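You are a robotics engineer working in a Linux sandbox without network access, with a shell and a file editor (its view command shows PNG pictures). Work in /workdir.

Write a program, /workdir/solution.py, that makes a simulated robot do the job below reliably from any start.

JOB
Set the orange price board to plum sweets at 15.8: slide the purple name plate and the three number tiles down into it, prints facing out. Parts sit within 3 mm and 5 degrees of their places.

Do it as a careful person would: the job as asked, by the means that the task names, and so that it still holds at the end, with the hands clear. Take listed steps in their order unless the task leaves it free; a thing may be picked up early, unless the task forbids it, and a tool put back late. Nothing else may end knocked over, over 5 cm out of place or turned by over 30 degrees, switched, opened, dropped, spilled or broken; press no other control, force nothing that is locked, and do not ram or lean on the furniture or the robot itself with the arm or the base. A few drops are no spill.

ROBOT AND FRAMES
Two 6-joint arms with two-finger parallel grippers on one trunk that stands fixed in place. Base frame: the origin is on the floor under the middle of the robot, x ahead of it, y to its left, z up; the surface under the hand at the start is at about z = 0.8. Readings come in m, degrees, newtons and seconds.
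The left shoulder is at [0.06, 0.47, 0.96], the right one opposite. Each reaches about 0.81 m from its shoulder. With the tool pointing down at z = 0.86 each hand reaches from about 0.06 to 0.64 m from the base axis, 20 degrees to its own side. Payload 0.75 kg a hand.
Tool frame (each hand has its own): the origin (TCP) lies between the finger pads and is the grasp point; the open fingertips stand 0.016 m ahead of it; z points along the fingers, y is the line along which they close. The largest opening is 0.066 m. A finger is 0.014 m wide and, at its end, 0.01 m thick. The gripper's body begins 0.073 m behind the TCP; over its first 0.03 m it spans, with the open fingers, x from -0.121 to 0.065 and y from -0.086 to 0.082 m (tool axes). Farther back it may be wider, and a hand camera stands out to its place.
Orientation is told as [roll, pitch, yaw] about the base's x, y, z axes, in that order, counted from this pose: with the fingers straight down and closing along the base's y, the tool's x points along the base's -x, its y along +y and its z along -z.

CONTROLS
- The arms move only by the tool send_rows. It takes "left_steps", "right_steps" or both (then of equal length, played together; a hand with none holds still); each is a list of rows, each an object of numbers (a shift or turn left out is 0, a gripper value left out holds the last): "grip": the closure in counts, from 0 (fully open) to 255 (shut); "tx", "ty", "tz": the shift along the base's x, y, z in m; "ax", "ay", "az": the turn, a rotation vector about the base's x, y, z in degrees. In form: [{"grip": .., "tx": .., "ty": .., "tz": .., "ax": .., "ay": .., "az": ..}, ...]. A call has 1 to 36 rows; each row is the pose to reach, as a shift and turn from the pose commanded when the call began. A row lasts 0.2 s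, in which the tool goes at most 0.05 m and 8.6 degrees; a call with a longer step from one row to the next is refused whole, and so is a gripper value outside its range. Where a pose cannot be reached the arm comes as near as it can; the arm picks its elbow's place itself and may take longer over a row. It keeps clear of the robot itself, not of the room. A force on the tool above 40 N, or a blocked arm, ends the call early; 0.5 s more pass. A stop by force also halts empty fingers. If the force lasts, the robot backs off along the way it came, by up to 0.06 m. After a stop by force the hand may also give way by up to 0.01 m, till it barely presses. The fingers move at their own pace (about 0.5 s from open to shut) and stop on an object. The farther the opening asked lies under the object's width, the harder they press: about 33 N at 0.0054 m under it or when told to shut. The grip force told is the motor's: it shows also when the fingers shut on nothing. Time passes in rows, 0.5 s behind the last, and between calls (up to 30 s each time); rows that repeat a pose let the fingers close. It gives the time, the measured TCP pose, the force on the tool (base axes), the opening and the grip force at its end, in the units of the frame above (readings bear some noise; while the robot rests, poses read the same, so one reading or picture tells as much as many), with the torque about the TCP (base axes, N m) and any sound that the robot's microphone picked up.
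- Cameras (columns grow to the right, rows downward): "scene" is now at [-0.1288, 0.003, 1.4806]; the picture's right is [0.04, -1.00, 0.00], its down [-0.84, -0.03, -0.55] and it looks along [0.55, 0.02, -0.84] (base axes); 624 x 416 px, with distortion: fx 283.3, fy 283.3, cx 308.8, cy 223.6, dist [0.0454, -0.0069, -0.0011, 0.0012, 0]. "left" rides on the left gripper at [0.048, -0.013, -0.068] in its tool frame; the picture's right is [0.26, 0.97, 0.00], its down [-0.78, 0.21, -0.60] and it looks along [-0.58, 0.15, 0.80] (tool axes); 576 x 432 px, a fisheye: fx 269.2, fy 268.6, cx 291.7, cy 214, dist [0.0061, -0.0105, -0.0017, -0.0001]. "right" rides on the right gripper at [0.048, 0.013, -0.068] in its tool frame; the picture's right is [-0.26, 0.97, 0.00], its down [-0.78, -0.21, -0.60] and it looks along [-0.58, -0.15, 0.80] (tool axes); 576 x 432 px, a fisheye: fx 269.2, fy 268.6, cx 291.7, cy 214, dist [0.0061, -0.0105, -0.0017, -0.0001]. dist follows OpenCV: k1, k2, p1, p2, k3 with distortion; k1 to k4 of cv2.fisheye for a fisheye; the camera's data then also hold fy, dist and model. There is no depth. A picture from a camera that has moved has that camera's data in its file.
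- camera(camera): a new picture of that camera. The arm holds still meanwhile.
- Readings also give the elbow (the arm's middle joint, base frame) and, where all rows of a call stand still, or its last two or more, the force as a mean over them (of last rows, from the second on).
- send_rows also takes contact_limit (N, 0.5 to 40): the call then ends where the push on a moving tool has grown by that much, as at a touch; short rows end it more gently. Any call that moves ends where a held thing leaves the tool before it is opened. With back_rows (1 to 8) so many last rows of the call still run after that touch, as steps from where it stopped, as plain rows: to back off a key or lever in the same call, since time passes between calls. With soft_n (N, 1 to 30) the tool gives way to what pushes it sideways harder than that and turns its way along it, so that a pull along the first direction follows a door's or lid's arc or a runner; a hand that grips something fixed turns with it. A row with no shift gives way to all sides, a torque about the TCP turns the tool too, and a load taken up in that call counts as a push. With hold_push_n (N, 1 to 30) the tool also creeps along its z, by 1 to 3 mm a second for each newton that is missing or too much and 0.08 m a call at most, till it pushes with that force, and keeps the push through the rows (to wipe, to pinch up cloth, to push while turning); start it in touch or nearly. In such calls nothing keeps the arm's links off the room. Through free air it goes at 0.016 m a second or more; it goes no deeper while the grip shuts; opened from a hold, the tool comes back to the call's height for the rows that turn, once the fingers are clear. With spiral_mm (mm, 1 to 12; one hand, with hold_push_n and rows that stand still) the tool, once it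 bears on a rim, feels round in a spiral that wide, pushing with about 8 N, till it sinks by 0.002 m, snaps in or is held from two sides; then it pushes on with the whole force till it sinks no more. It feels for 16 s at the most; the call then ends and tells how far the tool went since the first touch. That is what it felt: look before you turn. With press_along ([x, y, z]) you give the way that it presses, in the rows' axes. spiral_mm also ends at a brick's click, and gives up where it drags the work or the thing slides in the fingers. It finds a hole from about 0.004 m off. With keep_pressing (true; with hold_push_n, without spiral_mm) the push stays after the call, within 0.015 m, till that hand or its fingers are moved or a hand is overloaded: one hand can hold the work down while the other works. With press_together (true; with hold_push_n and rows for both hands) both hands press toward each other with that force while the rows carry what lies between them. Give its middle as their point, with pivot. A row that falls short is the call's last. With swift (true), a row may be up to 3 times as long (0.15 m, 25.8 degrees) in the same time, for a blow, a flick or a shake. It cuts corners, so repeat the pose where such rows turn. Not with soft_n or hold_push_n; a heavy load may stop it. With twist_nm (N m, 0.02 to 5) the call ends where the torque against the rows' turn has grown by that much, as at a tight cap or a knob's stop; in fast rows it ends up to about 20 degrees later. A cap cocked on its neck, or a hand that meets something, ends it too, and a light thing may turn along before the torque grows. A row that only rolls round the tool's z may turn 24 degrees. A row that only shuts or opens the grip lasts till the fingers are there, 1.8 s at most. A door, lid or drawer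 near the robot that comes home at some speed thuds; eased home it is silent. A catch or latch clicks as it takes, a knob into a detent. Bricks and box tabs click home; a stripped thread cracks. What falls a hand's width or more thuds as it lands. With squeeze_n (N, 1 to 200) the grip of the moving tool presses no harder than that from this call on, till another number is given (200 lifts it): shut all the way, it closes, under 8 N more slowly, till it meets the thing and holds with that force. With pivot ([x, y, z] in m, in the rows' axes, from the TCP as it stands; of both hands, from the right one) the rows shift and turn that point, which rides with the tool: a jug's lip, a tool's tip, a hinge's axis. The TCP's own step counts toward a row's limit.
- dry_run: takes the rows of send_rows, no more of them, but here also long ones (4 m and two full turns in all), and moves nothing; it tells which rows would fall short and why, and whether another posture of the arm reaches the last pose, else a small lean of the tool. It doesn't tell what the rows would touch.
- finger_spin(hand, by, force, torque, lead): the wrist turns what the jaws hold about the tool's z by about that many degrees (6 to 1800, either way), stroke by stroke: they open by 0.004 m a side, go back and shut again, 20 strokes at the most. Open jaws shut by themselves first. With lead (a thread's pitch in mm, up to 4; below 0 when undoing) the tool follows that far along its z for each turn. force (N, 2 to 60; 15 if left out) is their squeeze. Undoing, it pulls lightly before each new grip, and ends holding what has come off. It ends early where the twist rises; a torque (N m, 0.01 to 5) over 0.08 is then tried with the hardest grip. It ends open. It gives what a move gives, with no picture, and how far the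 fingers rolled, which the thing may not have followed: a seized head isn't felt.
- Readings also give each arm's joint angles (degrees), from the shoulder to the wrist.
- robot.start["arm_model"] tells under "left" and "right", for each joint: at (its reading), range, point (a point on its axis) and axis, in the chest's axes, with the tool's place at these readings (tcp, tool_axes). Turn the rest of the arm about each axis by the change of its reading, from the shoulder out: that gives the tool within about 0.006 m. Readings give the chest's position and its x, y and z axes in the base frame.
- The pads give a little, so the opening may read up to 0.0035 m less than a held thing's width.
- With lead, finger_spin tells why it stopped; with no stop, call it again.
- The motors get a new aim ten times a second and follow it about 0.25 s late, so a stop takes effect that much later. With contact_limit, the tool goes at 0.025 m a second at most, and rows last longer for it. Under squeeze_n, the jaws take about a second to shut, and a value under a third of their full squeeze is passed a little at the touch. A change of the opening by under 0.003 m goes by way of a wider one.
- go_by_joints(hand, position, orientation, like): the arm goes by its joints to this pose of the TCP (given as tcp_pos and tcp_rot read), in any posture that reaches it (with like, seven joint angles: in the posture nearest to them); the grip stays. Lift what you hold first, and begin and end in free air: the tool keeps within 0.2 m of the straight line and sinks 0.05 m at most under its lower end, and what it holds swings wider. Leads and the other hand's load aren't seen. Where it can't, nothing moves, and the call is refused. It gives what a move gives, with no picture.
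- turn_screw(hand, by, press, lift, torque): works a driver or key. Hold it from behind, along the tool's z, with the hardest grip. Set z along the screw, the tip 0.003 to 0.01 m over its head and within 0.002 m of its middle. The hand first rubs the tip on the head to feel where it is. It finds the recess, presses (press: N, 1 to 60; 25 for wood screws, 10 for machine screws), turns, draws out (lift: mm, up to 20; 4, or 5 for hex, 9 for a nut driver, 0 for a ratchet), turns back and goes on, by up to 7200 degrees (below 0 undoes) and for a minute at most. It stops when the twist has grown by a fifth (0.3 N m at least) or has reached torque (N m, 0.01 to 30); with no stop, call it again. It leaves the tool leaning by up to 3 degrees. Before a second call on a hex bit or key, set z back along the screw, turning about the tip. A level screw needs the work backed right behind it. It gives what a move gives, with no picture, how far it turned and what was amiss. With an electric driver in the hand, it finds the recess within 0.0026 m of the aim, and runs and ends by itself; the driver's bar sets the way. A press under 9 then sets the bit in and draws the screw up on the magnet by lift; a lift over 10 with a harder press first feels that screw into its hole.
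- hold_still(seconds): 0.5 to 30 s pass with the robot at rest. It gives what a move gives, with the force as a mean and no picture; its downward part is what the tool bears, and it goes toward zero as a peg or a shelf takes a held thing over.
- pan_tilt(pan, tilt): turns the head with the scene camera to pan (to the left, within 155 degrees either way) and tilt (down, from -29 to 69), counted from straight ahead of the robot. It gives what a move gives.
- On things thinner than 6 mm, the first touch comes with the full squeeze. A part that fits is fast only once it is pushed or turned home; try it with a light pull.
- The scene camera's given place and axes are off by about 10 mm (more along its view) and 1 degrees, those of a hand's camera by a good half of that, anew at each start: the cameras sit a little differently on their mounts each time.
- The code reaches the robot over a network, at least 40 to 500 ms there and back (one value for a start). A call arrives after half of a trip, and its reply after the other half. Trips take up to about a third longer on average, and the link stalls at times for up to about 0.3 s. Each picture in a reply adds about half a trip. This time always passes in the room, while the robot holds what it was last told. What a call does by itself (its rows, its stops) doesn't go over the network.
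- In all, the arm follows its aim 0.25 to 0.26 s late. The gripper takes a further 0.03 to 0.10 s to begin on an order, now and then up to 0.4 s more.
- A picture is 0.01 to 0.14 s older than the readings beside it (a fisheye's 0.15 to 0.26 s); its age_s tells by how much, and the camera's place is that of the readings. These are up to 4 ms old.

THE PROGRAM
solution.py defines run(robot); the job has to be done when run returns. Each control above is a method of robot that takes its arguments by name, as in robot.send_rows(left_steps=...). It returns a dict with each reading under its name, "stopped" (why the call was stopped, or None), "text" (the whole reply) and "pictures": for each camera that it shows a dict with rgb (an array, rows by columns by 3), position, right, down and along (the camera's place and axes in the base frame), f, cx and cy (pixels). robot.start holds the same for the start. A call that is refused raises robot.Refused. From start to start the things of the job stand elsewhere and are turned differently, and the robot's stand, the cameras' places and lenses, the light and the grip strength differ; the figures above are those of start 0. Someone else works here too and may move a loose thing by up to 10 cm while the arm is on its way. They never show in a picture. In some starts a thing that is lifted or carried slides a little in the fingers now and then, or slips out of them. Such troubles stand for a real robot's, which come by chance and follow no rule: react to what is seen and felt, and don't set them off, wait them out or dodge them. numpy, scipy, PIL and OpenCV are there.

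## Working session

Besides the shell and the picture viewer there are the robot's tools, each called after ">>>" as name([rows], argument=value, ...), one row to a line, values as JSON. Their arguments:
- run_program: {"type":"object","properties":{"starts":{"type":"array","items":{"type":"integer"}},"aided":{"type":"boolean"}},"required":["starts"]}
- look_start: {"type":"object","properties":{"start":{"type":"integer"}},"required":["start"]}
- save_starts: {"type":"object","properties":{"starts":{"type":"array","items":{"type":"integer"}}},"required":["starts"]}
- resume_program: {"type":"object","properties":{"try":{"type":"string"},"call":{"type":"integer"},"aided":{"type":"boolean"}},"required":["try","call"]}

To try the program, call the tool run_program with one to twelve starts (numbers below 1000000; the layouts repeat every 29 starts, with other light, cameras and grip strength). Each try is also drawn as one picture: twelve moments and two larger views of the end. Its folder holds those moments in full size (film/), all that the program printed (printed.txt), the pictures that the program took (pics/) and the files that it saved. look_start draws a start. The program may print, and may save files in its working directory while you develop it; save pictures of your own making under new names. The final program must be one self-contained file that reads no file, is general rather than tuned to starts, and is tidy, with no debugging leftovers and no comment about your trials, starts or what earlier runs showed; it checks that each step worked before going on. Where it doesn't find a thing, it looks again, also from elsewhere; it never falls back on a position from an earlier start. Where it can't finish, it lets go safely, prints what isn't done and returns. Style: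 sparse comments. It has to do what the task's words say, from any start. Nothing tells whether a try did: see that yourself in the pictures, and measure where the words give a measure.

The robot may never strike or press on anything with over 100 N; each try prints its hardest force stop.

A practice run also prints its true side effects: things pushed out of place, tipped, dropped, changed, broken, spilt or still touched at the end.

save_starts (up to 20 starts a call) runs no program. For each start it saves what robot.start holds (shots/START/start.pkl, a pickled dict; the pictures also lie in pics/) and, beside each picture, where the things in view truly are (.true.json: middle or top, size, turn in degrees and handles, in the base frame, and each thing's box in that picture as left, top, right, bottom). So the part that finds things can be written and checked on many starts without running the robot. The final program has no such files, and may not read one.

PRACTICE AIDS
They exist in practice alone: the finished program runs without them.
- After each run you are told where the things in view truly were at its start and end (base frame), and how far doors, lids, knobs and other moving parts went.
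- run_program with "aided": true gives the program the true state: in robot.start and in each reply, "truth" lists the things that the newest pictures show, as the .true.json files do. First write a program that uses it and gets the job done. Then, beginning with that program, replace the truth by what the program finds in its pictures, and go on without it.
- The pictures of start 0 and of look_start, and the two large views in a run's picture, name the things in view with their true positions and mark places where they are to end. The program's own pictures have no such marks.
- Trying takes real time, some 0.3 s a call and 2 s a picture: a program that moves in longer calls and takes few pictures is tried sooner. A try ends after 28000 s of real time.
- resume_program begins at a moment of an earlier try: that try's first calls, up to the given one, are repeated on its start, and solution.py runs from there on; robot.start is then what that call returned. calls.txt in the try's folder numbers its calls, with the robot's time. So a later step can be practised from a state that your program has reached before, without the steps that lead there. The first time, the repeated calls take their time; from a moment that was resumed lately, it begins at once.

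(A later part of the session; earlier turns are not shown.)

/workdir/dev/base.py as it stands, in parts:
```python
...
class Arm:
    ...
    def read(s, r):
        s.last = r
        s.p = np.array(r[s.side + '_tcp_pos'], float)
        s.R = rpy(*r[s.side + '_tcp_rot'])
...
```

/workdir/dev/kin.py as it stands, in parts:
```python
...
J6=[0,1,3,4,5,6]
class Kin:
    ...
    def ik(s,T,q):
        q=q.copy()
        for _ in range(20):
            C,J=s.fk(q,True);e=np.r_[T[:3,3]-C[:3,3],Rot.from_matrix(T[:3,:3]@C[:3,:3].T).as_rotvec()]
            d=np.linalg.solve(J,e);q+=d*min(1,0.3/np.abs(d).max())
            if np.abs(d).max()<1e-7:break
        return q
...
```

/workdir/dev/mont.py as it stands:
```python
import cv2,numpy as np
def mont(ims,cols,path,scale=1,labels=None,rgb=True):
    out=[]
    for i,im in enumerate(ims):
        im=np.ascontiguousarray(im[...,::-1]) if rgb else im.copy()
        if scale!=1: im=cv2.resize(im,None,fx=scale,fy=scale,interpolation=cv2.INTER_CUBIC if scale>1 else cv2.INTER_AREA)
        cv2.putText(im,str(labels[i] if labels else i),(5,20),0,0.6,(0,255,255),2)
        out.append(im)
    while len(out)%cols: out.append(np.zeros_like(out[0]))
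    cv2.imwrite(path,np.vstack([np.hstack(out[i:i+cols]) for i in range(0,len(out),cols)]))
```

View /tmp/m0.png

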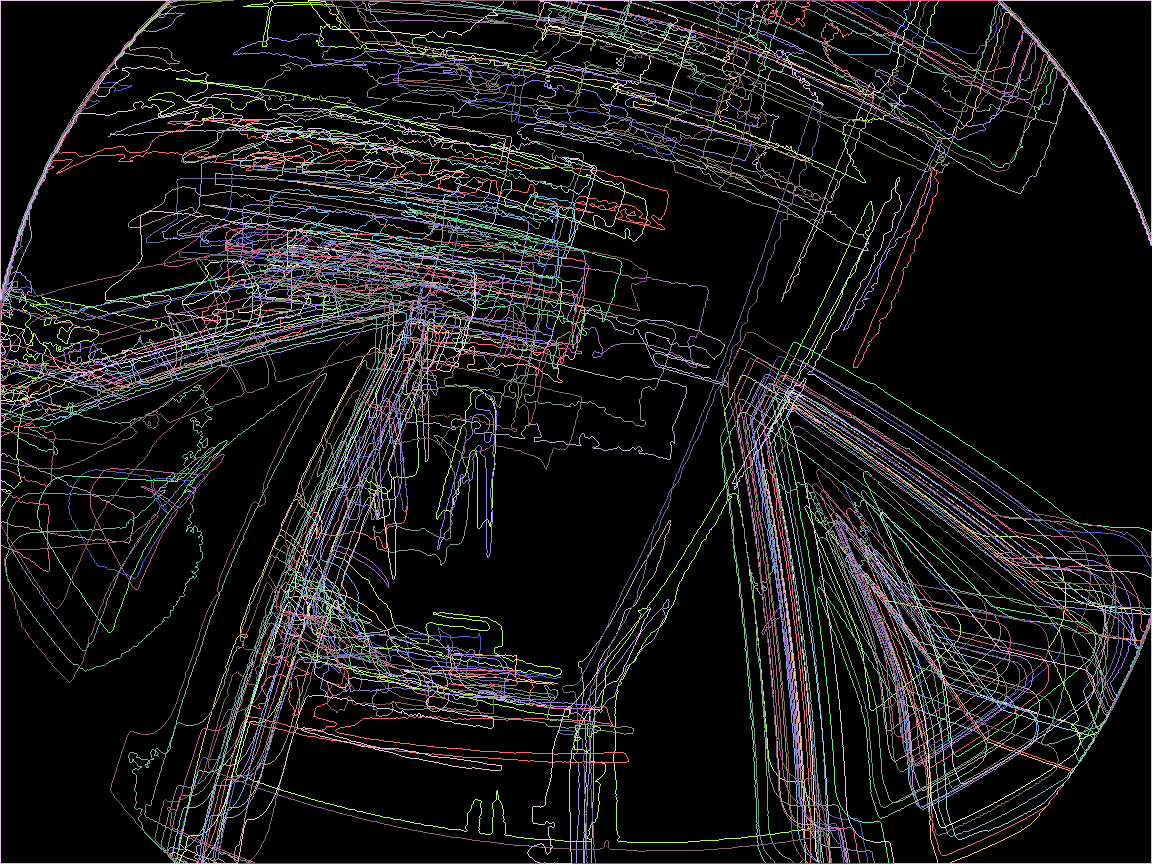

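```bash
cd /workdir; cat > dev/p1_geometry.py <<'E'
"""Sets the price board to plum sweets at 15.8 with the left hand, guided by its camera."""
import cv2
import numpy as np
from scipy.ndimage import map_coordinates
from scipy.spatial import ConvexHull
from scipy.spatial.transform import Rotation

MM, DEG = 1e-3, np.pi / 180


# ---------------------------------------------------------------- frames and lenses

def frame(shift=(0, 0, 0), turn=(0, 0, 0)):
    T = np.eye(4)
    T[:3, :3] = Rotation.from_rotvec(turn).as_matrix()
    T[:3, 3] = shift
    return T


def from_axes(shift, axes):
    T = frame(shift)
    u, _, vt = np.linalg.svd(np.transpose(axes))
    T[:3, :3] = u @ vt
    return T


def twist(v):
    return frame(v[:3], v[3:])


def untwist(T):
    return np.r_[T[:3, 3], Rotation.from_matrix(T[:3, :3]).as_rotvec()]


def gap(A, B):
    """Shift and turn from B to A, in the axes of their common frame."""
    return np.r_[A[:3, 3] - B[:3, 3], Rotation.from_matrix(A[:3, :3] @ B[:3, :3].T).as_rotvec()]


def shifted(T, v):
    v = np.r_[v, 0, 0, 0]
    out = frame(turn=v[3:6]) @ T
    out[:3, 3] = T[:3, 3] + v[:3]
    return out


inv = np.linalg.inv


def apply(T, P):
    return np.asarray(P) @ T[:3, :3].T + T[:3, 3]


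def camera_frame(pic):
    return from_axes(pic['position'], [pic['right'], pic['down'], pic['along']])


def project(pic, P):
    x, y, z, k = P[..., 0], P[..., 1], P[..., 2], pic['dist']
    if pic['model'] == 'fisheye':
        r = np.hypot(x, y) + 1e-12
        t = np.arctan2(r, z)
        s = t * np.polyval([k[3], k[2], k[1], k[0], 1], t * t) / r
        u, v = x * s, y * s
    else:
        x, y = x / np.maximum(z, 1e-3), y / np.maximum(z, 1e-3)
        r2 = np.minimum(x * x + y * y, 4)
        s = np.polyval([k[4], k[1], k[0], 1], r2)
        u = x * s + 2 * k[2] * x * y + k[3] * (r2 + 2 * x * x)
        v = y * s + 2 * k[3] * x * y + k[2] * (r2 + 2 * y * y)
    return np.stack([pic['f'] * u + pic['cx'], pic['fy'] * v + pic['cy']], -1)


def rays(pic, uv):
    centre, focal = [pic['cx'], pic['cy']], [pic['f'], pic['fy']]
    w = (uv - centre) / focal
    for step in range(5):
        r = np.linalg.norm(w, axis=-1, keepdims=True) + 1e-12
        t = r if pic['model'] == 'fisheye' else np.arctan(r)
        D = np.concatenate([w * np.sin(t) / r, np.cos(t)], -1)
        w = w + (uv - project(pic, D)) / focal
    return D

E
cat > dev/p2_shapes.py <<'E'

# ---------------------------------------------------------------- shapes (mm)

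TABLE, FOOT, ORANGE, WOOD, WHITE, PURPLE, GREEN, FINGER, HIDDEN = range(9)
# Lightness and redness of each surface, the counter's lightness being 1.
LOOKS = np.array([[1, 0], [.3, 0], [.5, .8], [.58, .5], [.95, -.08], [.45, -.3], [.45, .05], [.15, 0], [0, 0]])


class Shape:
    """Convex solids, each given as a surface and a stack of rectangles (x0, x1, y0, y1, z)."""

    def __init__(self, solids, face=None):
        self.solids, edges = [], []
        for surface, stack in solids:
            V = np.array([(x, y, z) for x0, x1, y0, y1, z in stack for x in (x0, x1) for y in (y0, y1)]) * MM
            hull = ConvexHull(V)
            planes = np.unique(hull.equations.round(7), axis=0)
            surfaces = np.full(len(planes), surface)
            if face is not None:
                surfaces[planes[:, 0] < -.99] = face
            self.solids.append((planes, surfaces))
            for i, corners in enumerate(hull.simplices):
                for k, j in enumerate(hull.neighbors[i]):
                    if j > i and surface != HIDDEN and hull.equations[i, :3] @ hull.equations[j, :3] < .999:
                        edges.append(V[np.delete(corners, k)])
        self.edges = np.array(edges)


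def block(x, y, z):
    return [(*x, *y, z[0]), (*x, *y, z[1])]


def board_shape():
    ribs = [(-117, -111), (-69.5, -55.5), (-14, -8), (33.5, 39.5), (111, 117)]
    solids = [(FOOT, block((-36, 36), (-122, 122), (0, 14))),
              (ORANGE, block((2.5, 5.5), (-117, 117), (14, 63)) + [(4, 5.5, -117, 117, 66)])]
    for a, b in ribs:
        inner_a, inner_b = a > -117, b < 117
        lip = (a - 4 * inner_a, b + 4 * inner_b)
        solids += [(ORANGE, block((-2.5, 2.5), (a, b), (14, 63)) + [(-2.5, 2.5, a + 1.5 * inner_a, b - 1.5 * inner_b, 66)]),
                   (ORANGE, block((-5.5, -2.5), lip, (14, 63)) + [(-5.5, -4, *lip, 66)])]
    return Shape(solids)


def part_shape(width, face=None):
    return Shape([(WHITE, block((-2, 2), (-width / 2, width / 2), (0, 80)))], face)

E
cat > dev/p3_edges.py <<'E'

# ---------------------------------------------------------------- fitting a shape to a picture

def cast(scene, D):
    """Distance, surface and body that each camera ray meets first; scene lists (shape, pose in the camera)."""
    far, surface, body = np.full(len(D), np.inf), np.full(len(D), TABLE), np.full(len(D), -1)
    for index, (shape, T) in enumerate(scene):
        eye, local = inv(T)[:3, 3], D @ T[:3, :3]
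        for planes, surfaces in shape.solids:
            slope = planes[:, :3] @ local.T + 1e-12
            t = -(planes[:, :3] @ eye + planes[:, 3])[:, None] / slope
            entries = np.where(slope < 0, t, -np.inf)
            entry = entries.max(0)
            hit = (entry < np.where(slope > 0, t, np.inf).min(0)) & (entry > 0) & (entry < far)
            far[hit], surface[hit], body[hit] = entry[hit], surfaces[entries[:, hit].argmax(0)], index
    return far, surface, body


class View:
    def __init__(self, pic):
        self.pic = pic
        rgb = pic['rgb'].astype(np.float32)
        flat = rgb[::4, ::4].reshape(-1, 3)
        pale = flat[(flat.sum(1) > np.percentile(flat.sum(1), 80)) & (flat.min(1) > .75 * flat.max(1))]
        self.rgb = rgb / (np.median(pale, 0) if len(pale) else 200)
        self.tones = np.dstack([self.rgb.mean(2), 1.5 * (self.rgb[..., 0] - self.rgb[..., 2])]).astype(np.float32)
        soft = cv2.GaussianBlur(self.tones, (0, 0), .8)
        slopes = np.dstack([cv2.Sobel(soft, -1, 1, 0, scale=1 / 8), cv2.Sobel(soft, -1, 0, 1, scale=1 / 8)])
        self.fields = {0: slopes / np.sqrt((slopes ** 2).sum(2, keepdims=True) + np.float32(.04 ** 2))}

    def field(self, blur):
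        if blur not in self.fields:
            self.fields[blur] = cv2.GaussianBlur(self.fields[0], (0, 0), blur) * max(1, blur / 1.4)
        return self.fields[blur]

    def inside(self, uv, margin=3):
        h, w = self.tones.shape[:2]
        ok = (uv >= margin).all(-1) & (uv < [w - margin, h - margin]).all(-1)
        if self.pic['model'] == 'fisheye':
            ok &= np.linalg.norm(uv - [self.pic['cx'], self.pic['cy']], axis=-1) < w / 2 - 8
        return ok

    def sample(self, image, uv):
        return np.stack([map_coordinates(image[..., c], [uv[..., 1], uv[..., 0]], order=1, mode='nearest')
                         for c in range(image.shape[2])], -1)

    def outline(self, shape, T, others, spacing=3):
        """Points of the shape's edges that should show, with their normals and the contrast across them."""
        points, along = [], []
        for a, b in shape.edges:
            f = np.linspace(0, 1, 25)
            uv = project(self.pic, apply(T, a + f[:, None] * (b - a)))
            run = np.r_[0, np.cumsum(np.linalg.norm(np.diff(uv, axis=0), axis=1) * self.inside(uv[1:], -40) + 1e-9)]
            n = int(run[-1] / spacing)
            points.append(a + np.interp((np.arange(n) + .5) / max(n, 1) * run[-1], run, f)[:, None] * (b - a))
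            along.append(np.tile((b - a) * 1e-3, (n, 1)))
        X, along = np.vstack(points), np.vstack(along)
        P = apply(T, X)
        uv, far = project(self.pic, P), np.linalg.norm(P, axis=1)
        scene = [(shape, T)] + others
        seen = self.inside(uv) & (cast(scene, P / far[:, None])[0] > far - .2 * MM)
        X, uv = X[seen], uv[seen]
        normal = (project(self.pic, apply(T, X + along[seen])) - uv)[:, ::-1] * [1, -1]
        normal /= np.linalg.norm(normal, axis=1, keepdims=True)
        across = uv + np.array([-1.8, -.1, .1, 1.8])[:, None, None] * normal
        sides = cast(scene, rays(self.pic, across.reshape(-1, 2)))[1].reshape(4, -1)
        contrast = LOOKS[sides[2]] - LOOKS[sides[1]]
        size = np.linalg.norm(contrast, axis=1)
        keep = (sides[0] == sides[1]) & (sides[2] == sides[3]) & (sides != HIDDEN).all(0) & (size > .25)
        return X[keep], uv[keep], normal[keep], contrast[keep] / size[keep, None]

    def motion(self, T, X):
        """Pixel motion of the points X for a small twist of their body."""
        uv = project(self.pic, apply(T, X))
        return np.stack([project(self.pic, apply(T @ twist(e * 1e-6), X)) - uv for e in np.eye(6)], -1) / 1e-6

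    def offsets(self, uv, normal, contrast, reach):
        """Distance along each normal to the picture's edge, and whether there is one."""
        d = np.arange(-reach - 1, reach + 1.1, .5)
        grid = (uv[:, None, None] + d[:, None, None] * normal[:, None, None]
                + np.array([-1.2, 0, 1.2])[:, None] * (normal[:, ::-1] * [1, -1])[:, None, None])
        profile = np.einsum('ijc,ic->ij', self.sample(self.tones, grid).mean(2), contrast)
        rise, d = profile[:, 3:] - profile[:, :-3], d[:-3] + .75
        k, i = np.clip(rise.argmax(1), 1, len(d) - 2), np.arange(len(uv))
        before, peak, after = rise[i, k - 1], rise[i, k], rise[i, k + 1]
        found = (peak >= np.maximum(before, after)) & (peak > .05)
        return np.where(found, d[k] + .25 * (before - after) / np.minimum(before - 2 * peak + after, -1e-9), 0), found

    def search(self, shape, T, root, others, rng):
        """The twist, out of those that root spans, that lays the outline best on the picture's edges."""
        X, uv, normal, contrast = self.outline(shape, T, others, 4)
        if len(X) < 8:
            return np.zeros(6)
        pick = rng.permutation(len(X))[:300]
        X, uv, normal, contrast = X[pick], uv[pick], normal[pick], contrast[pick]
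        J = (self.motion(T, X) @ root).astype(np.float32)
        weight = (normal[:, :, None] * contrast[:, None]).reshape(-1, 4).astype(np.float32)
        h, w = self.tones.shape[:2]
        spread = np.sqrt((J ** 2).sum((1, 2)).mean())
        Z = rng.normal(size=(2500, 6))
        for blur in [b for b in (7, 5, 3.5, 2.5, 2.5, 1.7, 1.7, 1.2, 1.2) if b < max(2, spread / 2)]:
            at = uv.astype(np.float32) + (Z.astype(np.float32) @ J.reshape(-1, 6).T).reshape(len(Z), -1, 2)
            got = cv2.remap(self.field(blur), at, None, cv2.INTER_LINEAR)
            score = np.einsum('ijk,jk->i', got, weight) / len(X) - .004 * (Z ** 2).sum(1)
            elite = Z[np.argsort(-score)[:40]]
            stride = np.linalg.cholesky(inv(np.einsum('ia,ib->ab', *[np.einsum('ij,ijk->ik', normal, J)] * 2)
                                            / len(X) / (.25 * blur) ** 2 + 4 * np.eye(6)))
            Z = np.vstack([elite, np.tile(elite, (20, 1)) + rng.normal(size=(800, 6)) @ stride.T])
        return root @ elite[0]

    def locate(self, shape, T, cov, others, seed=0):
        """Fits the shape near the pose T. Gives the twist to it, its information, the share of the outline
        that lies on edges, and the number of outline points."""
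        prior = inv(cov)
        v = self.search(shape, T, np.linalg.cholesky(cov), others, np.random.default_rng(seed))
        for reach, scale in ((4, 1.5), (3, .8), (2, .5), (2, .4)):
            pose = T @ twist(v)
            X, uv, normal, contrast = self.outline(shape, pose, others)
            if len(X) < 8:
                return v, np.zeros((6, 6)), 0, len(X)
            d, found = self.offsets(uv, normal, contrast, reach)
            A = np.einsum('ij,ijk->ik', normal, self.motion(pose, X))
            step = np.zeros(6)
            for _ in range(6):
                # Neighbouring points share their errors, so each counts as a coarse measurement.
                weight = found / (1 + ((d - A @ step) / scale) ** 2) / (1 + len(X) / 150)
                info = A.T @ (A * weight[:, None])
                step = np.linalg.solve(info + prior, A.T @ (weight * d) - prior @ v)
            v = untwist(pose @ twist(step))
        return v, info, np.mean(found & (abs(d - A @ step) < .8)), len(X)

E
cat > dev/lib.py <<'E'
import sys,pickle,glob,json
sys.path.insert(0,'/workdir/dev')
for _f in sorted(glob.glob('/workdir/dev/p[0-9]_*.py')): exec(compile(open(_f).read(),_f,'exec'))
from mont import mont
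np.set_printoptions(precision=2,suppress=True,linewidth=200)
def canvas(pic,bx=None,sc=2,gamma=0.7):
    h,w=pic['rgb'].shape[:2];bx=bx or (0,0,w,h);x0,y0,x1,y1=bx
    im=(255*(pic['rgb'][y0:y1,x0:x1,::-1]/255.)**gamma).astype(np.uint8)
    im=cv2.resize(im,None,fx=sc,fy=sc,interpolation=cv2.INTER_CUBIC)
    def dots(uv,col=(0,255,0),r=1.1):
        for u in uv: cv2.circle(im,tuple(np.round(((u-np.array(bx[:2])+.5)*sc-.5)*16).astype(int)),int(16*r),col,-1,cv2.LINE_AA,4)
    return im,dots
def start_of(s): return pickle.load(open(f'/workdir/shots/{s}/start.pkl','rb'))
def truth_of(s):
    T={}
    for f in glob.glob(f'/workdir/shots/{s}/pics/*.true.json'):
        for t in json.load(open(f))['things']: T[t['name']]=t
    return T
def tcp_of(r,side='left'):
    T=frame(r[side+'_tcp_pos']);T[:3,:3]=Rotation.from_euler('xyz',r[side+'_tcp_rot'],degrees=True).as_matrix()@np.diag([-1.,1,-1]);return T
E
cat > /tmp/fing.py <<'E'
exec(open('/workdir/dev/lib.py').read())
S=[start_of(s) for s in range(29)]
Ms=np.array([untwist(inv(tcp_of(s))@camera_frame(s['pictures']['left'])) for s in S]);M=twist(Ms.mean(0));print(M[:3,3]*1e3,np.round(M[:3,:3].T,4).tolist(),np.degrees(Ms.mean(0)[3:]))
p=S[0]['pictures']['left']
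for y,pts in ((-33,[(422,266),(417,315),(240,730),(210,357),(378,343),(212,727)]),(33,[(779,355),(759,398),(815,780),(985,525),(803,441),(857,793)])):
    D=rays(p,np.array(pts)/2.)@M[:3,:3].T;t=(y*MM-M[1,3])/D[:,1];print((M[:3,3]+D*t[:,None])*1e3)
E
python3 /tmp/fing.py
```

```text
[ 47.56 -12.62 -67.65] [[0.2559, 0.9667, -0.0002], [-0.7756, 0.2052, -0.597], [-0.5771, 0.1529, 0.8023]] [-31.18 -23.99  72.44]
[[  9.81 -33.    23.89]
 [ -0.9  -33.    24.92]
 [ -6.57 -33.   -53.88]
 [ 27.82 -33.   -41.1 ]
 [  6.38 -33.    -0.14]
 [  0.41 -33.   -56.35]]
[[ 13.5   33.    14.44]
 [  4.15  33.    13.89]
 [-10.37  33.   -51.39]
 [ 26.4   33.   -40.17]
 [  9.01  33.    -5.29]
 [ -3.11  33.   -55.86]]
```

```bash
cd /workdir; cat > /tmp/fing.py <<'E'
exec(open('/workdir/dev/lib.py').read())
S=[start_of(s) for s in range(29)]
M=from_axes([.04756,-.01262,-.06765],[[0.2559, 0.9667, -0.0002], [-0.7756, 0.2052, -0.597], [-0.5771, 0.1529, 0.8023]])
def fingers(g,w):
    out=[]
    for s in (-1,1):
        h=w/2+g['dw']
        out.append((FINGER,[(-g['a'],g['a'],s*h,s*(h+g['t0']),g['zt']),(-g['b'],g['b'],s*h,s*(h+g['t1']),-25)]))
        out.append((HIDDEN,block((-g['b']-4,g['b']+12),(s*(h-1),s*(h+45)),(-56,-25))))
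    return Shape(out)
g=dict(zt=16,a=5,b=13,t0=1,t1=20,dw=0)
V=[View(s['pictures']['left']) for s in S]
Ts=[inv(M) for s in S]
cov=np.diag([4*MM]*3+[1*DEG]*3)**2
sh=fingers(g,66);ims=[]
for i,v in enumerate(V[:6]):
    d,info,q,n=v.locate(sh,Ts[i],cov,[]);print(i,d[:3]*1e3,np.degrees(d[3:]),q,n)
    im,dots=canvas(v.pic,(60,100,560,400),1.2);dots(v.outline(sh,Ts[i]@twist(d),[])[1]);ims.append(im)
mont(ims,3,'/tmp/m0.png',rgb=False)
E
python3 /tmp/fing.py
```

```text
0 [ 94.67 -43.65 109.31] [ 31.18  24.01 -72.47] 0 0
1 [ 96.38 -28.73 115.54] [ 31.17  24.01 -72.44] 0 0
2 [103.86 -37.7  116.16] [ 31.18  23.99 -72.44] 0 0
3 [ 86.17 -58.99  97.9 ] [ 31.17  24.1  -72.55] 0 0
4 [103.51 -47.53 112.78] [ 31.18  23.99 -72.44] 0 0
5 [106.27 -34.31 118.32] [ 31.18  23.99 -72.44] 0 0
```

View /tmp/m0.png

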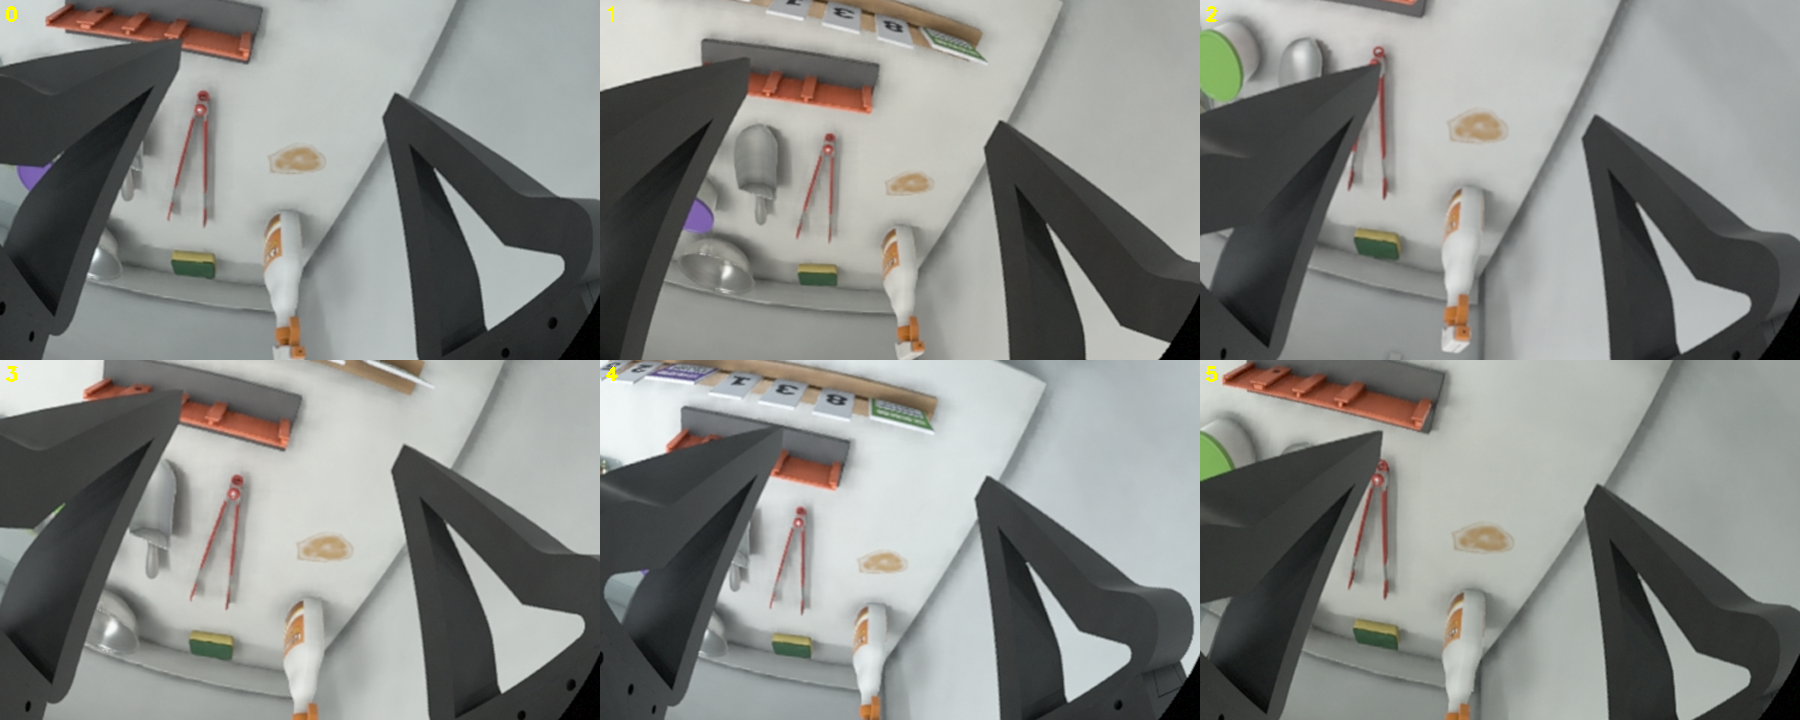

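```bash
cd /workdir; sed -i 's/v = untwist(pose @ twist(step))/v = untwist(twist(v) @ twist(step))/' dev/p3_edges.py
cat > /tmp/fing.py <<'E'
exec(open('/workdir/dev/lib.py').read())
import time
S=[start_of(s) for s in range(29)]
M=from_axes([.04756,-.01262,-.06765],[[0.2559, 0.9667, -0.0002], [-0.7756, 0.2052, -0.597], [-0.5771, 0.1529, 0.8023]])
def stacks(g,w):
    out=[]
    for s in (-1,1):
        h=w/2+g['dw']
        out.append((FINGER,[(-g['a'],g['a'],s*h,s*(h+g['t0']),g['zt']),(-g['b'],g['b'],s*h,s*(h+g['t1']),-25)]))
        out.append((HIDDEN,block((-g['b']-4,g['b']+12),(s*(h-1),s*(h+45)),(-56,-25))))
    return out
fingers=lambda g,w:Shape(stacks(g,w))
g=dict(zt=16,a=5,b=13,t0=1,t1=20,dw=0);K=list(g)
V=[View(s['pictures']['left']) for s in S]
l4=pickle.load(open('runs/004_start0/log.pkl','rb'))
extra=View(l4[20][1]['pictures']['left'])
Ts=[inv(M) for s in S]
sig=np.r_[[4*MM]*3,[.7*DEG]*3];cov=np.diag(sig)**2
def vert(g,w): return np.vstack([[(x,y,z) for x0,x1,y0,y1,z in st for x in (x0,x1) for y in (y0,y1)] for k,st in stacks(g,w) if k==FINGER])*MM
ds=[np.zeros(6)]*29
sh=fingers(g,66)
for it,R in enumerate((12,8,6,4,3,2,2,2)):
    if it in(0,2):
        sh=fingers(g,66);ds=[v.locate(sh,inv(M),cov,[])[0] for v in V]
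    A=[];B=[]
    for i,v,w in [(i,v,66) for i,v in enumerate(V)]+[(0,extra,0.1)]:
        sh=fingers(g,w);T=inv(M)@twist(ds[i]);X,uv,n,c=v.outline(sh,T,[]);d,f=v.offsets(uv,n,c,R)
        J=np.zeros((len(X),174+len(K)));J[:,6*i:6*i+6]=np.einsum('ij,ijk->ik',n,v.motion(T,X))
        VV=vert(g,w);ia=np.argmin(np.linalg.norm(sh.edges[:,0,None]-VV,axis=2),1);ib=np.argmin(np.linalg.norm(sh.edges[:,1,None]-VV,axis=2),1)
        a,b=sh.edges[:,0],sh.edges[:,1];ff=np.clip(((X[:,None]-a)*(b-a)).sum(2)/((b-a)**2).sum(1),0,1);e=np.linalg.norm(X[:,None]-a-ff[...,None]*(b-a),axis=2).argmin(1);ff=ff[np.arange(len(X)),e][:,None]
        for k,nm in enumerate(K):
            V2=vert({**g,nm:g[nm]+.01},w);J[:,174+k]=((project(v.pic,apply(T,V2[ia[e]]*(1-ff)+V2[ib[e]]*ff))-uv)*n).sum(1)/.01
        A.append(J[f]);B.append(d[f])
    A=np.vstack(A);B=np.concatenate(B);pri=np.r_[np.tile(1/sig**2,29),np.full(len(K),.01)];x0=np.r_[np.ravel(ds),np.zeros(len(K))];x=x0*0
    for _ in range(6):
        w=1/(1+((B-A@x)/(R/5))**2);x=np.linalg.solve(A.T@(A*w[:,None])+np.diag(pri),A.T@(w*B)-pri*x0)
    ds=[untwist(twist(ds[i])@twist(x[6*i:6*i+6])) for i in range(29)]
    for k,nm in enumerate(K): g[nm]+=x[174+k]
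    print(np.median(abs(B-A@x)),{k:round(float(v),2) for k,v in g.items()})
ds=np.array(ds);print(ds.mean(0)/sig*[4,4,4,.7,.7,.7],ds.std(0)/sig*[4,4,4,.7,.7,.7]);print(ds[0]/sig*[4,4,4,.7,.7,.7])
cam=np.array([gap(inv(inv(M)@twist(d)),M) for d in ds])/sig*[4,4,4,.7,.7,.7];print(cam.std(0),abs(cam).max(0))
sh=fingers(g,66);ims=[]
t=time.time()
print([round(v.locate(sh,inv(M),cov,[])[2],2) for v in V],time.time()-t)
for i,v,w in [(i,V[i],66) for i in range(3)]+[(0,extra,.1)]:
    im,dots=canvas(v.pic,(60,100,560,400),1.8);dots(v.outline(fingers(g,w),inv(M)@twist(ds[i]),[])[1]);ims.append(im)
mont(ims,2,'/tmp/m0.png',rgb=False)
E
python3 /tmp/fing.py
```

```text
0.17154690122089794 {'zt': 19.98, 'a': 5.88, 'b': 14.25, 't0': -2.67, 't1': 18.39, 'dw': 1.91}
0.1101852891272963 {'zt': 17.3, 'a': 4.95, 'b': 16.01, 't0': -2.08, 't1': 11.87, 'dw': 3.11}
0.10277734958800736 {'zt': 17.04, 'a': 5.07, 'b': 15.71, 't0': -1.97, 't1': 12.39, 'dw': 2.91}
0.10092175700966635 {'zt': 17.16, 'a': 5.07, 'b': 15.76, 't0': -1.98, 't1': 12.4, 'dw': 2.95}
0.10244240778586972 {'zt': 17.22, 'a': 5.07, 'b': 15.79, 't0': -1.99, 't1': 12.39, 'dw': 2.98}
0.10189467629565052 {'zt': 17.35, 'a': 5.06, 'b': 15.88, 't0': -2.03, 't1': 12.22, 'dw': 3.05}
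0.10287056204207495 {'zt': 17.33, 'a': 5.06, 'b': 15.88, 't0': -2.03, 't1': 12.22, 'dw': 3.05}
0.10299472606812227 {'zt': 17.33, 'a': 5.06, 'b': 15.88, 't0': -2.03, 't1': 12.22, 'dw': 3.05}
[ 1.8   0.59  0.23 -0.79  0.28 -0.12] [4.04 3.33 6.46 0.36 0.45 0.39]
[ 5.87  1.5   3.73 -0.93  0.24 -0.07]
[3.64 2.96 6.46 0.36 0.45 0.39] [ 8.01  7.49 14.42  1.67  1.45  0.76]
[np.float64(0.96), np.float64(0.97), np.float64(0.95), np.float64(0.93), np.float64(0.94), np.float64(0.98), np.float64(0.93), np.float64(0.96), np.float64(0.96), np.float64(0.93), np.float64(0.98), np.float64(0.99), np.float64(1.0), np.float64(1.0), np.float64(0.97), np.float64(1.0), np.float64(0.92), np.float64(1.0), np.float64(0.96), np.float64(0.99), np.float64(0.96), np.float64(0.84), np.float64(0.97), np.float64(0.98), np.float64(0.95), np.float64(0.96), np.float64(0.87), np.float64(0.92), np.float64(0.94)] 3.5127625465393066
```

View /tmp/m0.png

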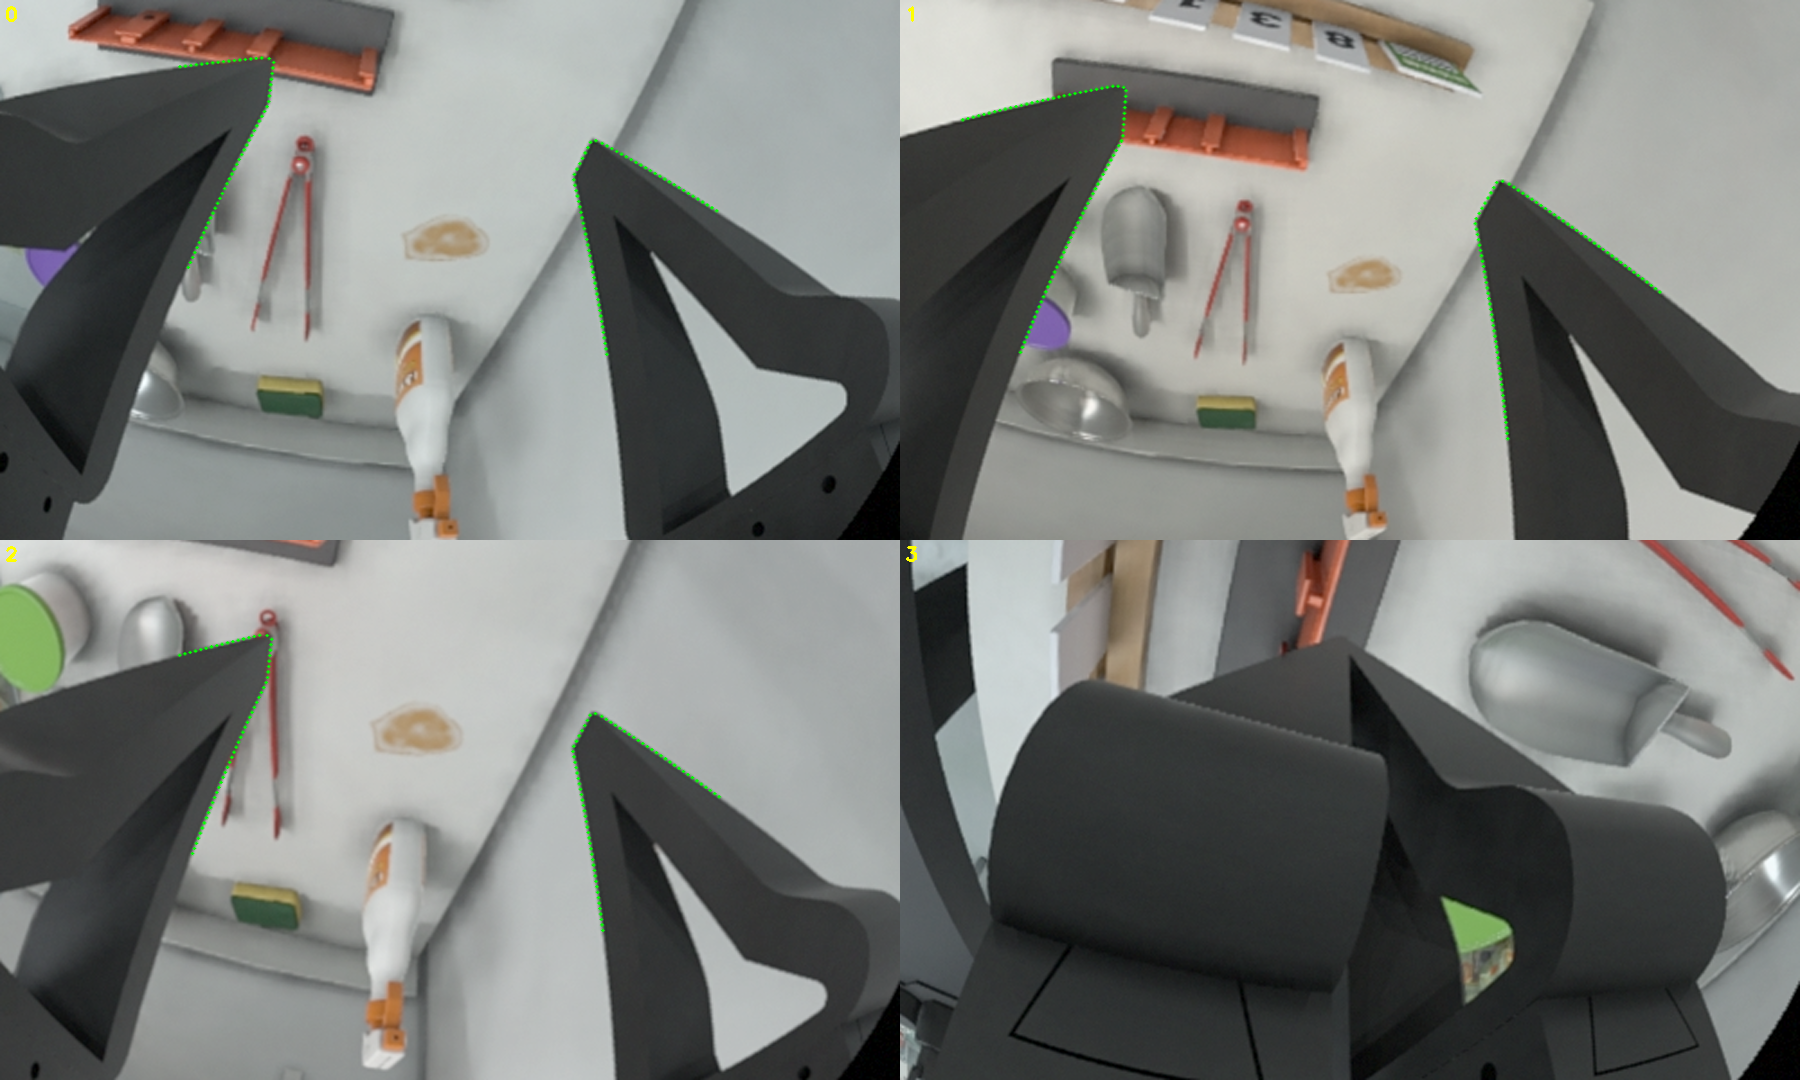

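```bash
cd /workdir; cat > /tmp/hy.py <<'E'
exec(open('/workdir/dev/lib.py').read())
import time
from kin import Kin,J6
log=pickle.load(open('runs/005_start0/log.pkl','rb'));K=Kin(log[0][2])
M=from_axes([.04756,-.01262,-.06765],[[0.2559, 0.9667, -0.0002], [-0.7756, 0.2052, -0.597], [-0.5771, 0.1529, 0.8023]])
F=Shape([(HIDDEN,[(-7,7,s*32,s*38,19),(-18,18,s*32,s*52,-25)]) for s in (-1,1)]+[(FINGER,block((0,1),(60,61),(0,1)))]+[(HIDDEN,block((-20,22),(s*33,s*75),(-50,-25))) for s in (-1,1)])
TF=inv(M)@twist(np.r_[5.87e-3,1.5e-3,3.73e-3,np.radians([-.93,.24,-.07])])
B=board_shape();TB=frame([.445,.25,.8]);corr=np.eye(4);first=True;ims=[]
for name,k,r in log[1:]:
    if name!='camera': last=r;continue
    t=time.time();v=View(r['pictures']['left']);C=camera_frame(v.pic)
    T=inv(C@corr)@TB
    G=np.array([untwist(inv(T)@twist(e*1e-6)@T)/1e-6 for e in np.eye(6)]).T
    cov=G@np.diag([8*MM]*3+[3*DEG]*3)**2@G.T*(1 if first else .1)
    d,info,q,n=v.locate(B,T,cov,[(F,TF)]);T=T@twist(d);Ct=TB@inv(T)
    if first: corr=inv(C)@Ct;first=False
    qr=np.radians(last['left_joint angles'])[J6];q0=K.ik(C@inv(M),qr);q1=K.ik(Ct@TF,qr)
    e=gap(Ct@TF,C@inv(M));sd=np.sqrt(np.diag(inv(info)))
    print(f'{q:.2f} {n}',e[:3]*1e3,np.degrees(e[3:]),'dq',np.degrees(q1-q0),'sd',np.degrees(sd[3:]),f'{time.time()-t:.1f}')
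E
python3 /tmp/hy.py
```

```text
0.96 304 [-1.95  1.41 -3.09] [ 2.75 -3.18  0.32] dq [ 1.61 -1.68  2.45 -3.68 -3.74  2.1 ] sd [0.37 0.17 0.11] 0.8
0.99 317 [-1.89  1.12 -3.25] [ 2.86 -3.06  0.29] dq [ 1.62 -1.6   2.36 -3.72 -3.63  2.12] sd [0.27 0.16 0.1 ] 0.6
1.00 351 [-2.04  1.38 -3.33] [ 2.89 -3.1   0.29] dq [ 1.61 -1.64  2.44 -3.74 -3.7   2.15] sd [0.27 0.16 0.09] 0.6
0.96 330 [-1.81  1.54 -3.36] [ 2.94 -3.13  0.28] dq [ 1.63 -1.61  2.37 -3.81 -3.68  2.23] sd [0.27 0.16 0.1 ] 0.6
0.97 322 [-2.35  1.41 -3.37] [ 2.86 -3.24  0.23] dq [ 1.68 -1.73  2.54 -3.77 -3.84  2.18] sd [0.29 0.16 0.1 ] 0.6
0.98 325 [-2.51  1.32 -3.38] [ 2.83 -3.31  0.19] dq [ 1.73 -1.77  2.58 -3.78 -3.91  2.21] sd [0.33 0.16 0.11] 0.6
0.98 307 [-2.16  1.35 -3.27] [ 2.84 -3.22  0.28] dq [ 1.67 -1.7   2.48 -3.78 -3.78  2.2 ] sd [0.36 0.16 0.11] 0.6
0.98 323 [-2.29  1.62 -3.26] [ 2.96 -3.15  0.27] dq [ 1.64 -1.74  2.51 -3.78 -3.77  2.16] sd [0.3  0.16 0.1 ] 0.6
0.97 321 [-2.27  1.38 -3.3 ] [ 2.95 -3.15  0.26] dq [ 1.68 -1.72  2.48 -3.79 -3.77  2.21] sd [0.32 0.16 0.1 ] 0.6
0.98 314 [-2.18  1.36 -3.3 ] [ 2.91 -3.17  0.29] dq [ 1.68 -1.69  2.46 -3.8  -3.75  2.23] sd [0.34 0.16 0.1 ] 0.6
0.98 307 [-2.27  1.37 -3.24] [ 2.87 -3.23  0.28] dq [ 1.69 -1.72  2.5  -3.82 -3.77  2.21] sd [0.35 0.16 0.1 ] 0.6
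0.98 302 [-2.18  1.19 -3.23] [ 2.82 -3.27  0.29] dq [ 1.71 -1.7   2.48 -3.83 -3.79  2.24] sd [0.31 0.16 0.11] 0.6
0.97 312 [-2.02  1.16 -3.18] [ 2.87 -3.21  0.29] dq [ 1.69 -1.67  2.43 -3.82 -3.76  2.24] sd [0.3  0.16 0.1 ] 0.6
0.97 310 [-2.14  1.41 -3.36] [ 2.94 -3.22  0.29] dq [ 1.69 -1.72  2.48 -3.83 -3.74  2.21] sd [0.35 0.16 0.1 ] 0.6
0.96 313 [-2.11  1.26 -3.1 ] [ 2.88 -3.19  0.32] dq [ 1.68 -1.7   2.44 -3.8  -3.7   2.23] sd [0.31 0.16 0.1 ] 0.6
0.97 308 [-2.26  1.05 -3.17] [ 2.87 -3.21  0.29] dq [ 1.71 -1.71  2.48 -3.81 -3.77  2.24] sd [0.34 0.16 0.1 ] 0.6
0.96 317 [-2.06  1.2  -3.39] [ 2.85 -3.2   0.27] dq [ 1.68 -1.65  2.45 -3.79 -3.8   2.22] sd [0.3  0.16 0.1 ] 0.6
0.97 319 [-2.17  1.2  -2.77] [ 2.84 -3.19  0.24] dq [ 1.68 -1.69  2.4  -3.79 -3.72  2.26] sd [0.3  0.15 0.1 ] 0.6
0.97 318 [-2.22  1.31 -3.42] [ 2.92 -3.21  0.23] dq [ 1.7  -1.69  2.47 -3.82 -3.79  2.23] sd [0.28 0.15 0.1 ] 0.6
0.97 326 [-1.72  1.38 -2.55] [ 2.78 -3.34  0.21] dq [ 1.66 -1.7   2.46 -3.85 -3.68  2.29] sd [0.34 0.16 0.1 ] 0.6
0.97 313 [-2.36  1.44 -3.12] [ 2.85 -3.22  0.24] dq [ 1.66 -1.74  2.52 -3.77 -3.76  2.15] sd [0.3  0.16 0.1 ] 0.6
0.97 305 [-2.53  1.5  -3.68] [ 2.97 -3.08  0.3 ] dq [ 1.64 -1.71  2.46 -3.72 -3.8   2.09] sd [0.29 0.16 0.1 ] 0.6
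0.97 320 [-2.28  1.33 -3.48] [ 2.93 -3.19  0.26] dq [ 1.68 -1.7   2.5  -3.78 -3.81  2.19] sd [0.29 0.16 0.1 ] 0.7
0.96 323 [-2.17  1.43 -3.72] [ 2.99 -3.16  0.27] dq [ 1.66 -1.7   2.48 -3.75 -3.74  2.11] sd [0.3  0.16 0.1 ] 0.6
0.96 330 [-2.    1.17 -3.26] [ 2.94 -3.14  0.24] dq [ 1.69 -1.63  2.37 -3.82 -3.69  2.26] sd [0.27 0.15 0.09] 0.6
0.97 312 [-2.08  1.12 -2.82] [ 2.78 -3.24  0.25] dq [ 1.7  -1.66  2.45 -3.85 -3.81  2.33] sd [0.3  0.16 0.1 ] 0.6
0.98 309 [-2.34  1.58 -3.39] [ 2.85 -3.27  0.25] dq [ 1.66 -1.75  2.58 -3.79 -3.84  2.15] sd [0.36 0.16 0.11] 0.7
0.97 313 [-2.16  1.35 -3.27] [ 2.88 -3.18  0.27] dq [ 1.68 -1.66  2.45 -3.84 -3.75  2.26] sd [0.3  0.16 0.1 ] 0.6
0.98 311 [-2.27  1.32 -3.2 ] [ 2.85 -3.24  0.25] dq [ 1.69 -1.72  2.5  -3.78 -3.79  2.2 ] sd [0.36 0.16 0.11] 0.6
0.97 311 [-2.16  1.45 -3.56] [ 2.87 -3.24  0.31] dq [ 1.65 -1.73  2.54 -3.74 -3.85  2.14] sd [0.34 0.16 0.1 ] 0.6
0.97 314 [-2.04  1.08 -3.08] [ 2.89 -3.17  0.3 ] dq [ 1.69 -1.67  2.39 -3.79 -3.71  2.25] sd [0.3  0.16 0.1 ] 0.7
0.99 309 [-2.39  2.33 -3.88] [ 3.28 -2.64  0.44] dq [ 1.47 -1.72  2.38 -3.6  -3.67  1.92] sd [0.35 0.16 0.09] 0.6
0.98 341 [-1.93  0.48 -2.48] [ 2.49 -3.66  0.04] dq [ 1.88 -1.64  2.5  -4.08 -3.9   2.68] sd [0.32 0.16 0.12] 0.6
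0.99 314 [-1.55  0.51 -3.17] [ 2.78 -3.13  0.31] dq [ 1.67 -1.47  2.28 -3.83 -3.52  2.3 ] sd [0.27 0.15 0.1 ] 0.6
0.98 290 [-2.34  0.31 -3.47] [ 2.95 -3.12  0.37] dq [ 1.79 -1.58  2.31 -3.94 -3.52  2.32] sd [0.34 0.16 0.12] 0.6
0.97 228 [-2.05 -0.54 -2.17] [ 2.   -3.76  0.32] dq [ 1.88 -1.62  2.54 -3.98 -3.92  2.58] sd [0.51 0.18 0.18] 0.6
0.82 347 [-4.27  1.01 -5.12] [ 3.58 -2.53  0.3 ] dq [ 1.75 -2.06  2.71 -3.3  -4.17  1.84] sd [0.47 0.22 0.14] 0.6
0.96 277 [-0.14  1.07 -2.88] [ 2.65 -3.01  0.49] dq [ 1.4  -1.41  2.3  -3.57 -3.3   1.93] sd [0.34 0.24 0.12] 0.6
0.78 333 [-1.37  0.63 -3.65] [ 2.94 -2.82  0.16] dq [ 1.45 -1.64  2.69 -3.19 -4.02  1.77] sd [0.61 0.3  0.11] 0.7
0.80 353 [-2.28  1.3  -5.  ] [ 3.31 -2.45  0.39] dq [ 1.38 -1.73  2.63 -3.14 -3.9   1.5 ] sd [0.57 0.29 0.11] 0.6
0.98 284 [-1.37  1.76 -4.35] [ 3.12 -2.61  0.6 ] dq [ 1.43 -1.49  2.21 -3.62 -3.28  1.84] sd [0.33 0.23 0.11] 0.5
0.97 254 [-0.78 -0.27 -3.77] [ 2.62 -2.91  0.42] dq [ 1.56 -1.16  1.99 -3.66 -3.24  2.14] sd [0.31 0.2  0.13] 0.5
0.96 227 [-1.73  1.14 -5.16] [ 3.07 -2.35  0.63] dq [ 1.38 -1.33  2.11 -3.5  -3.22  1.74] sd [0.35 0.24 0.14] 0.5
```

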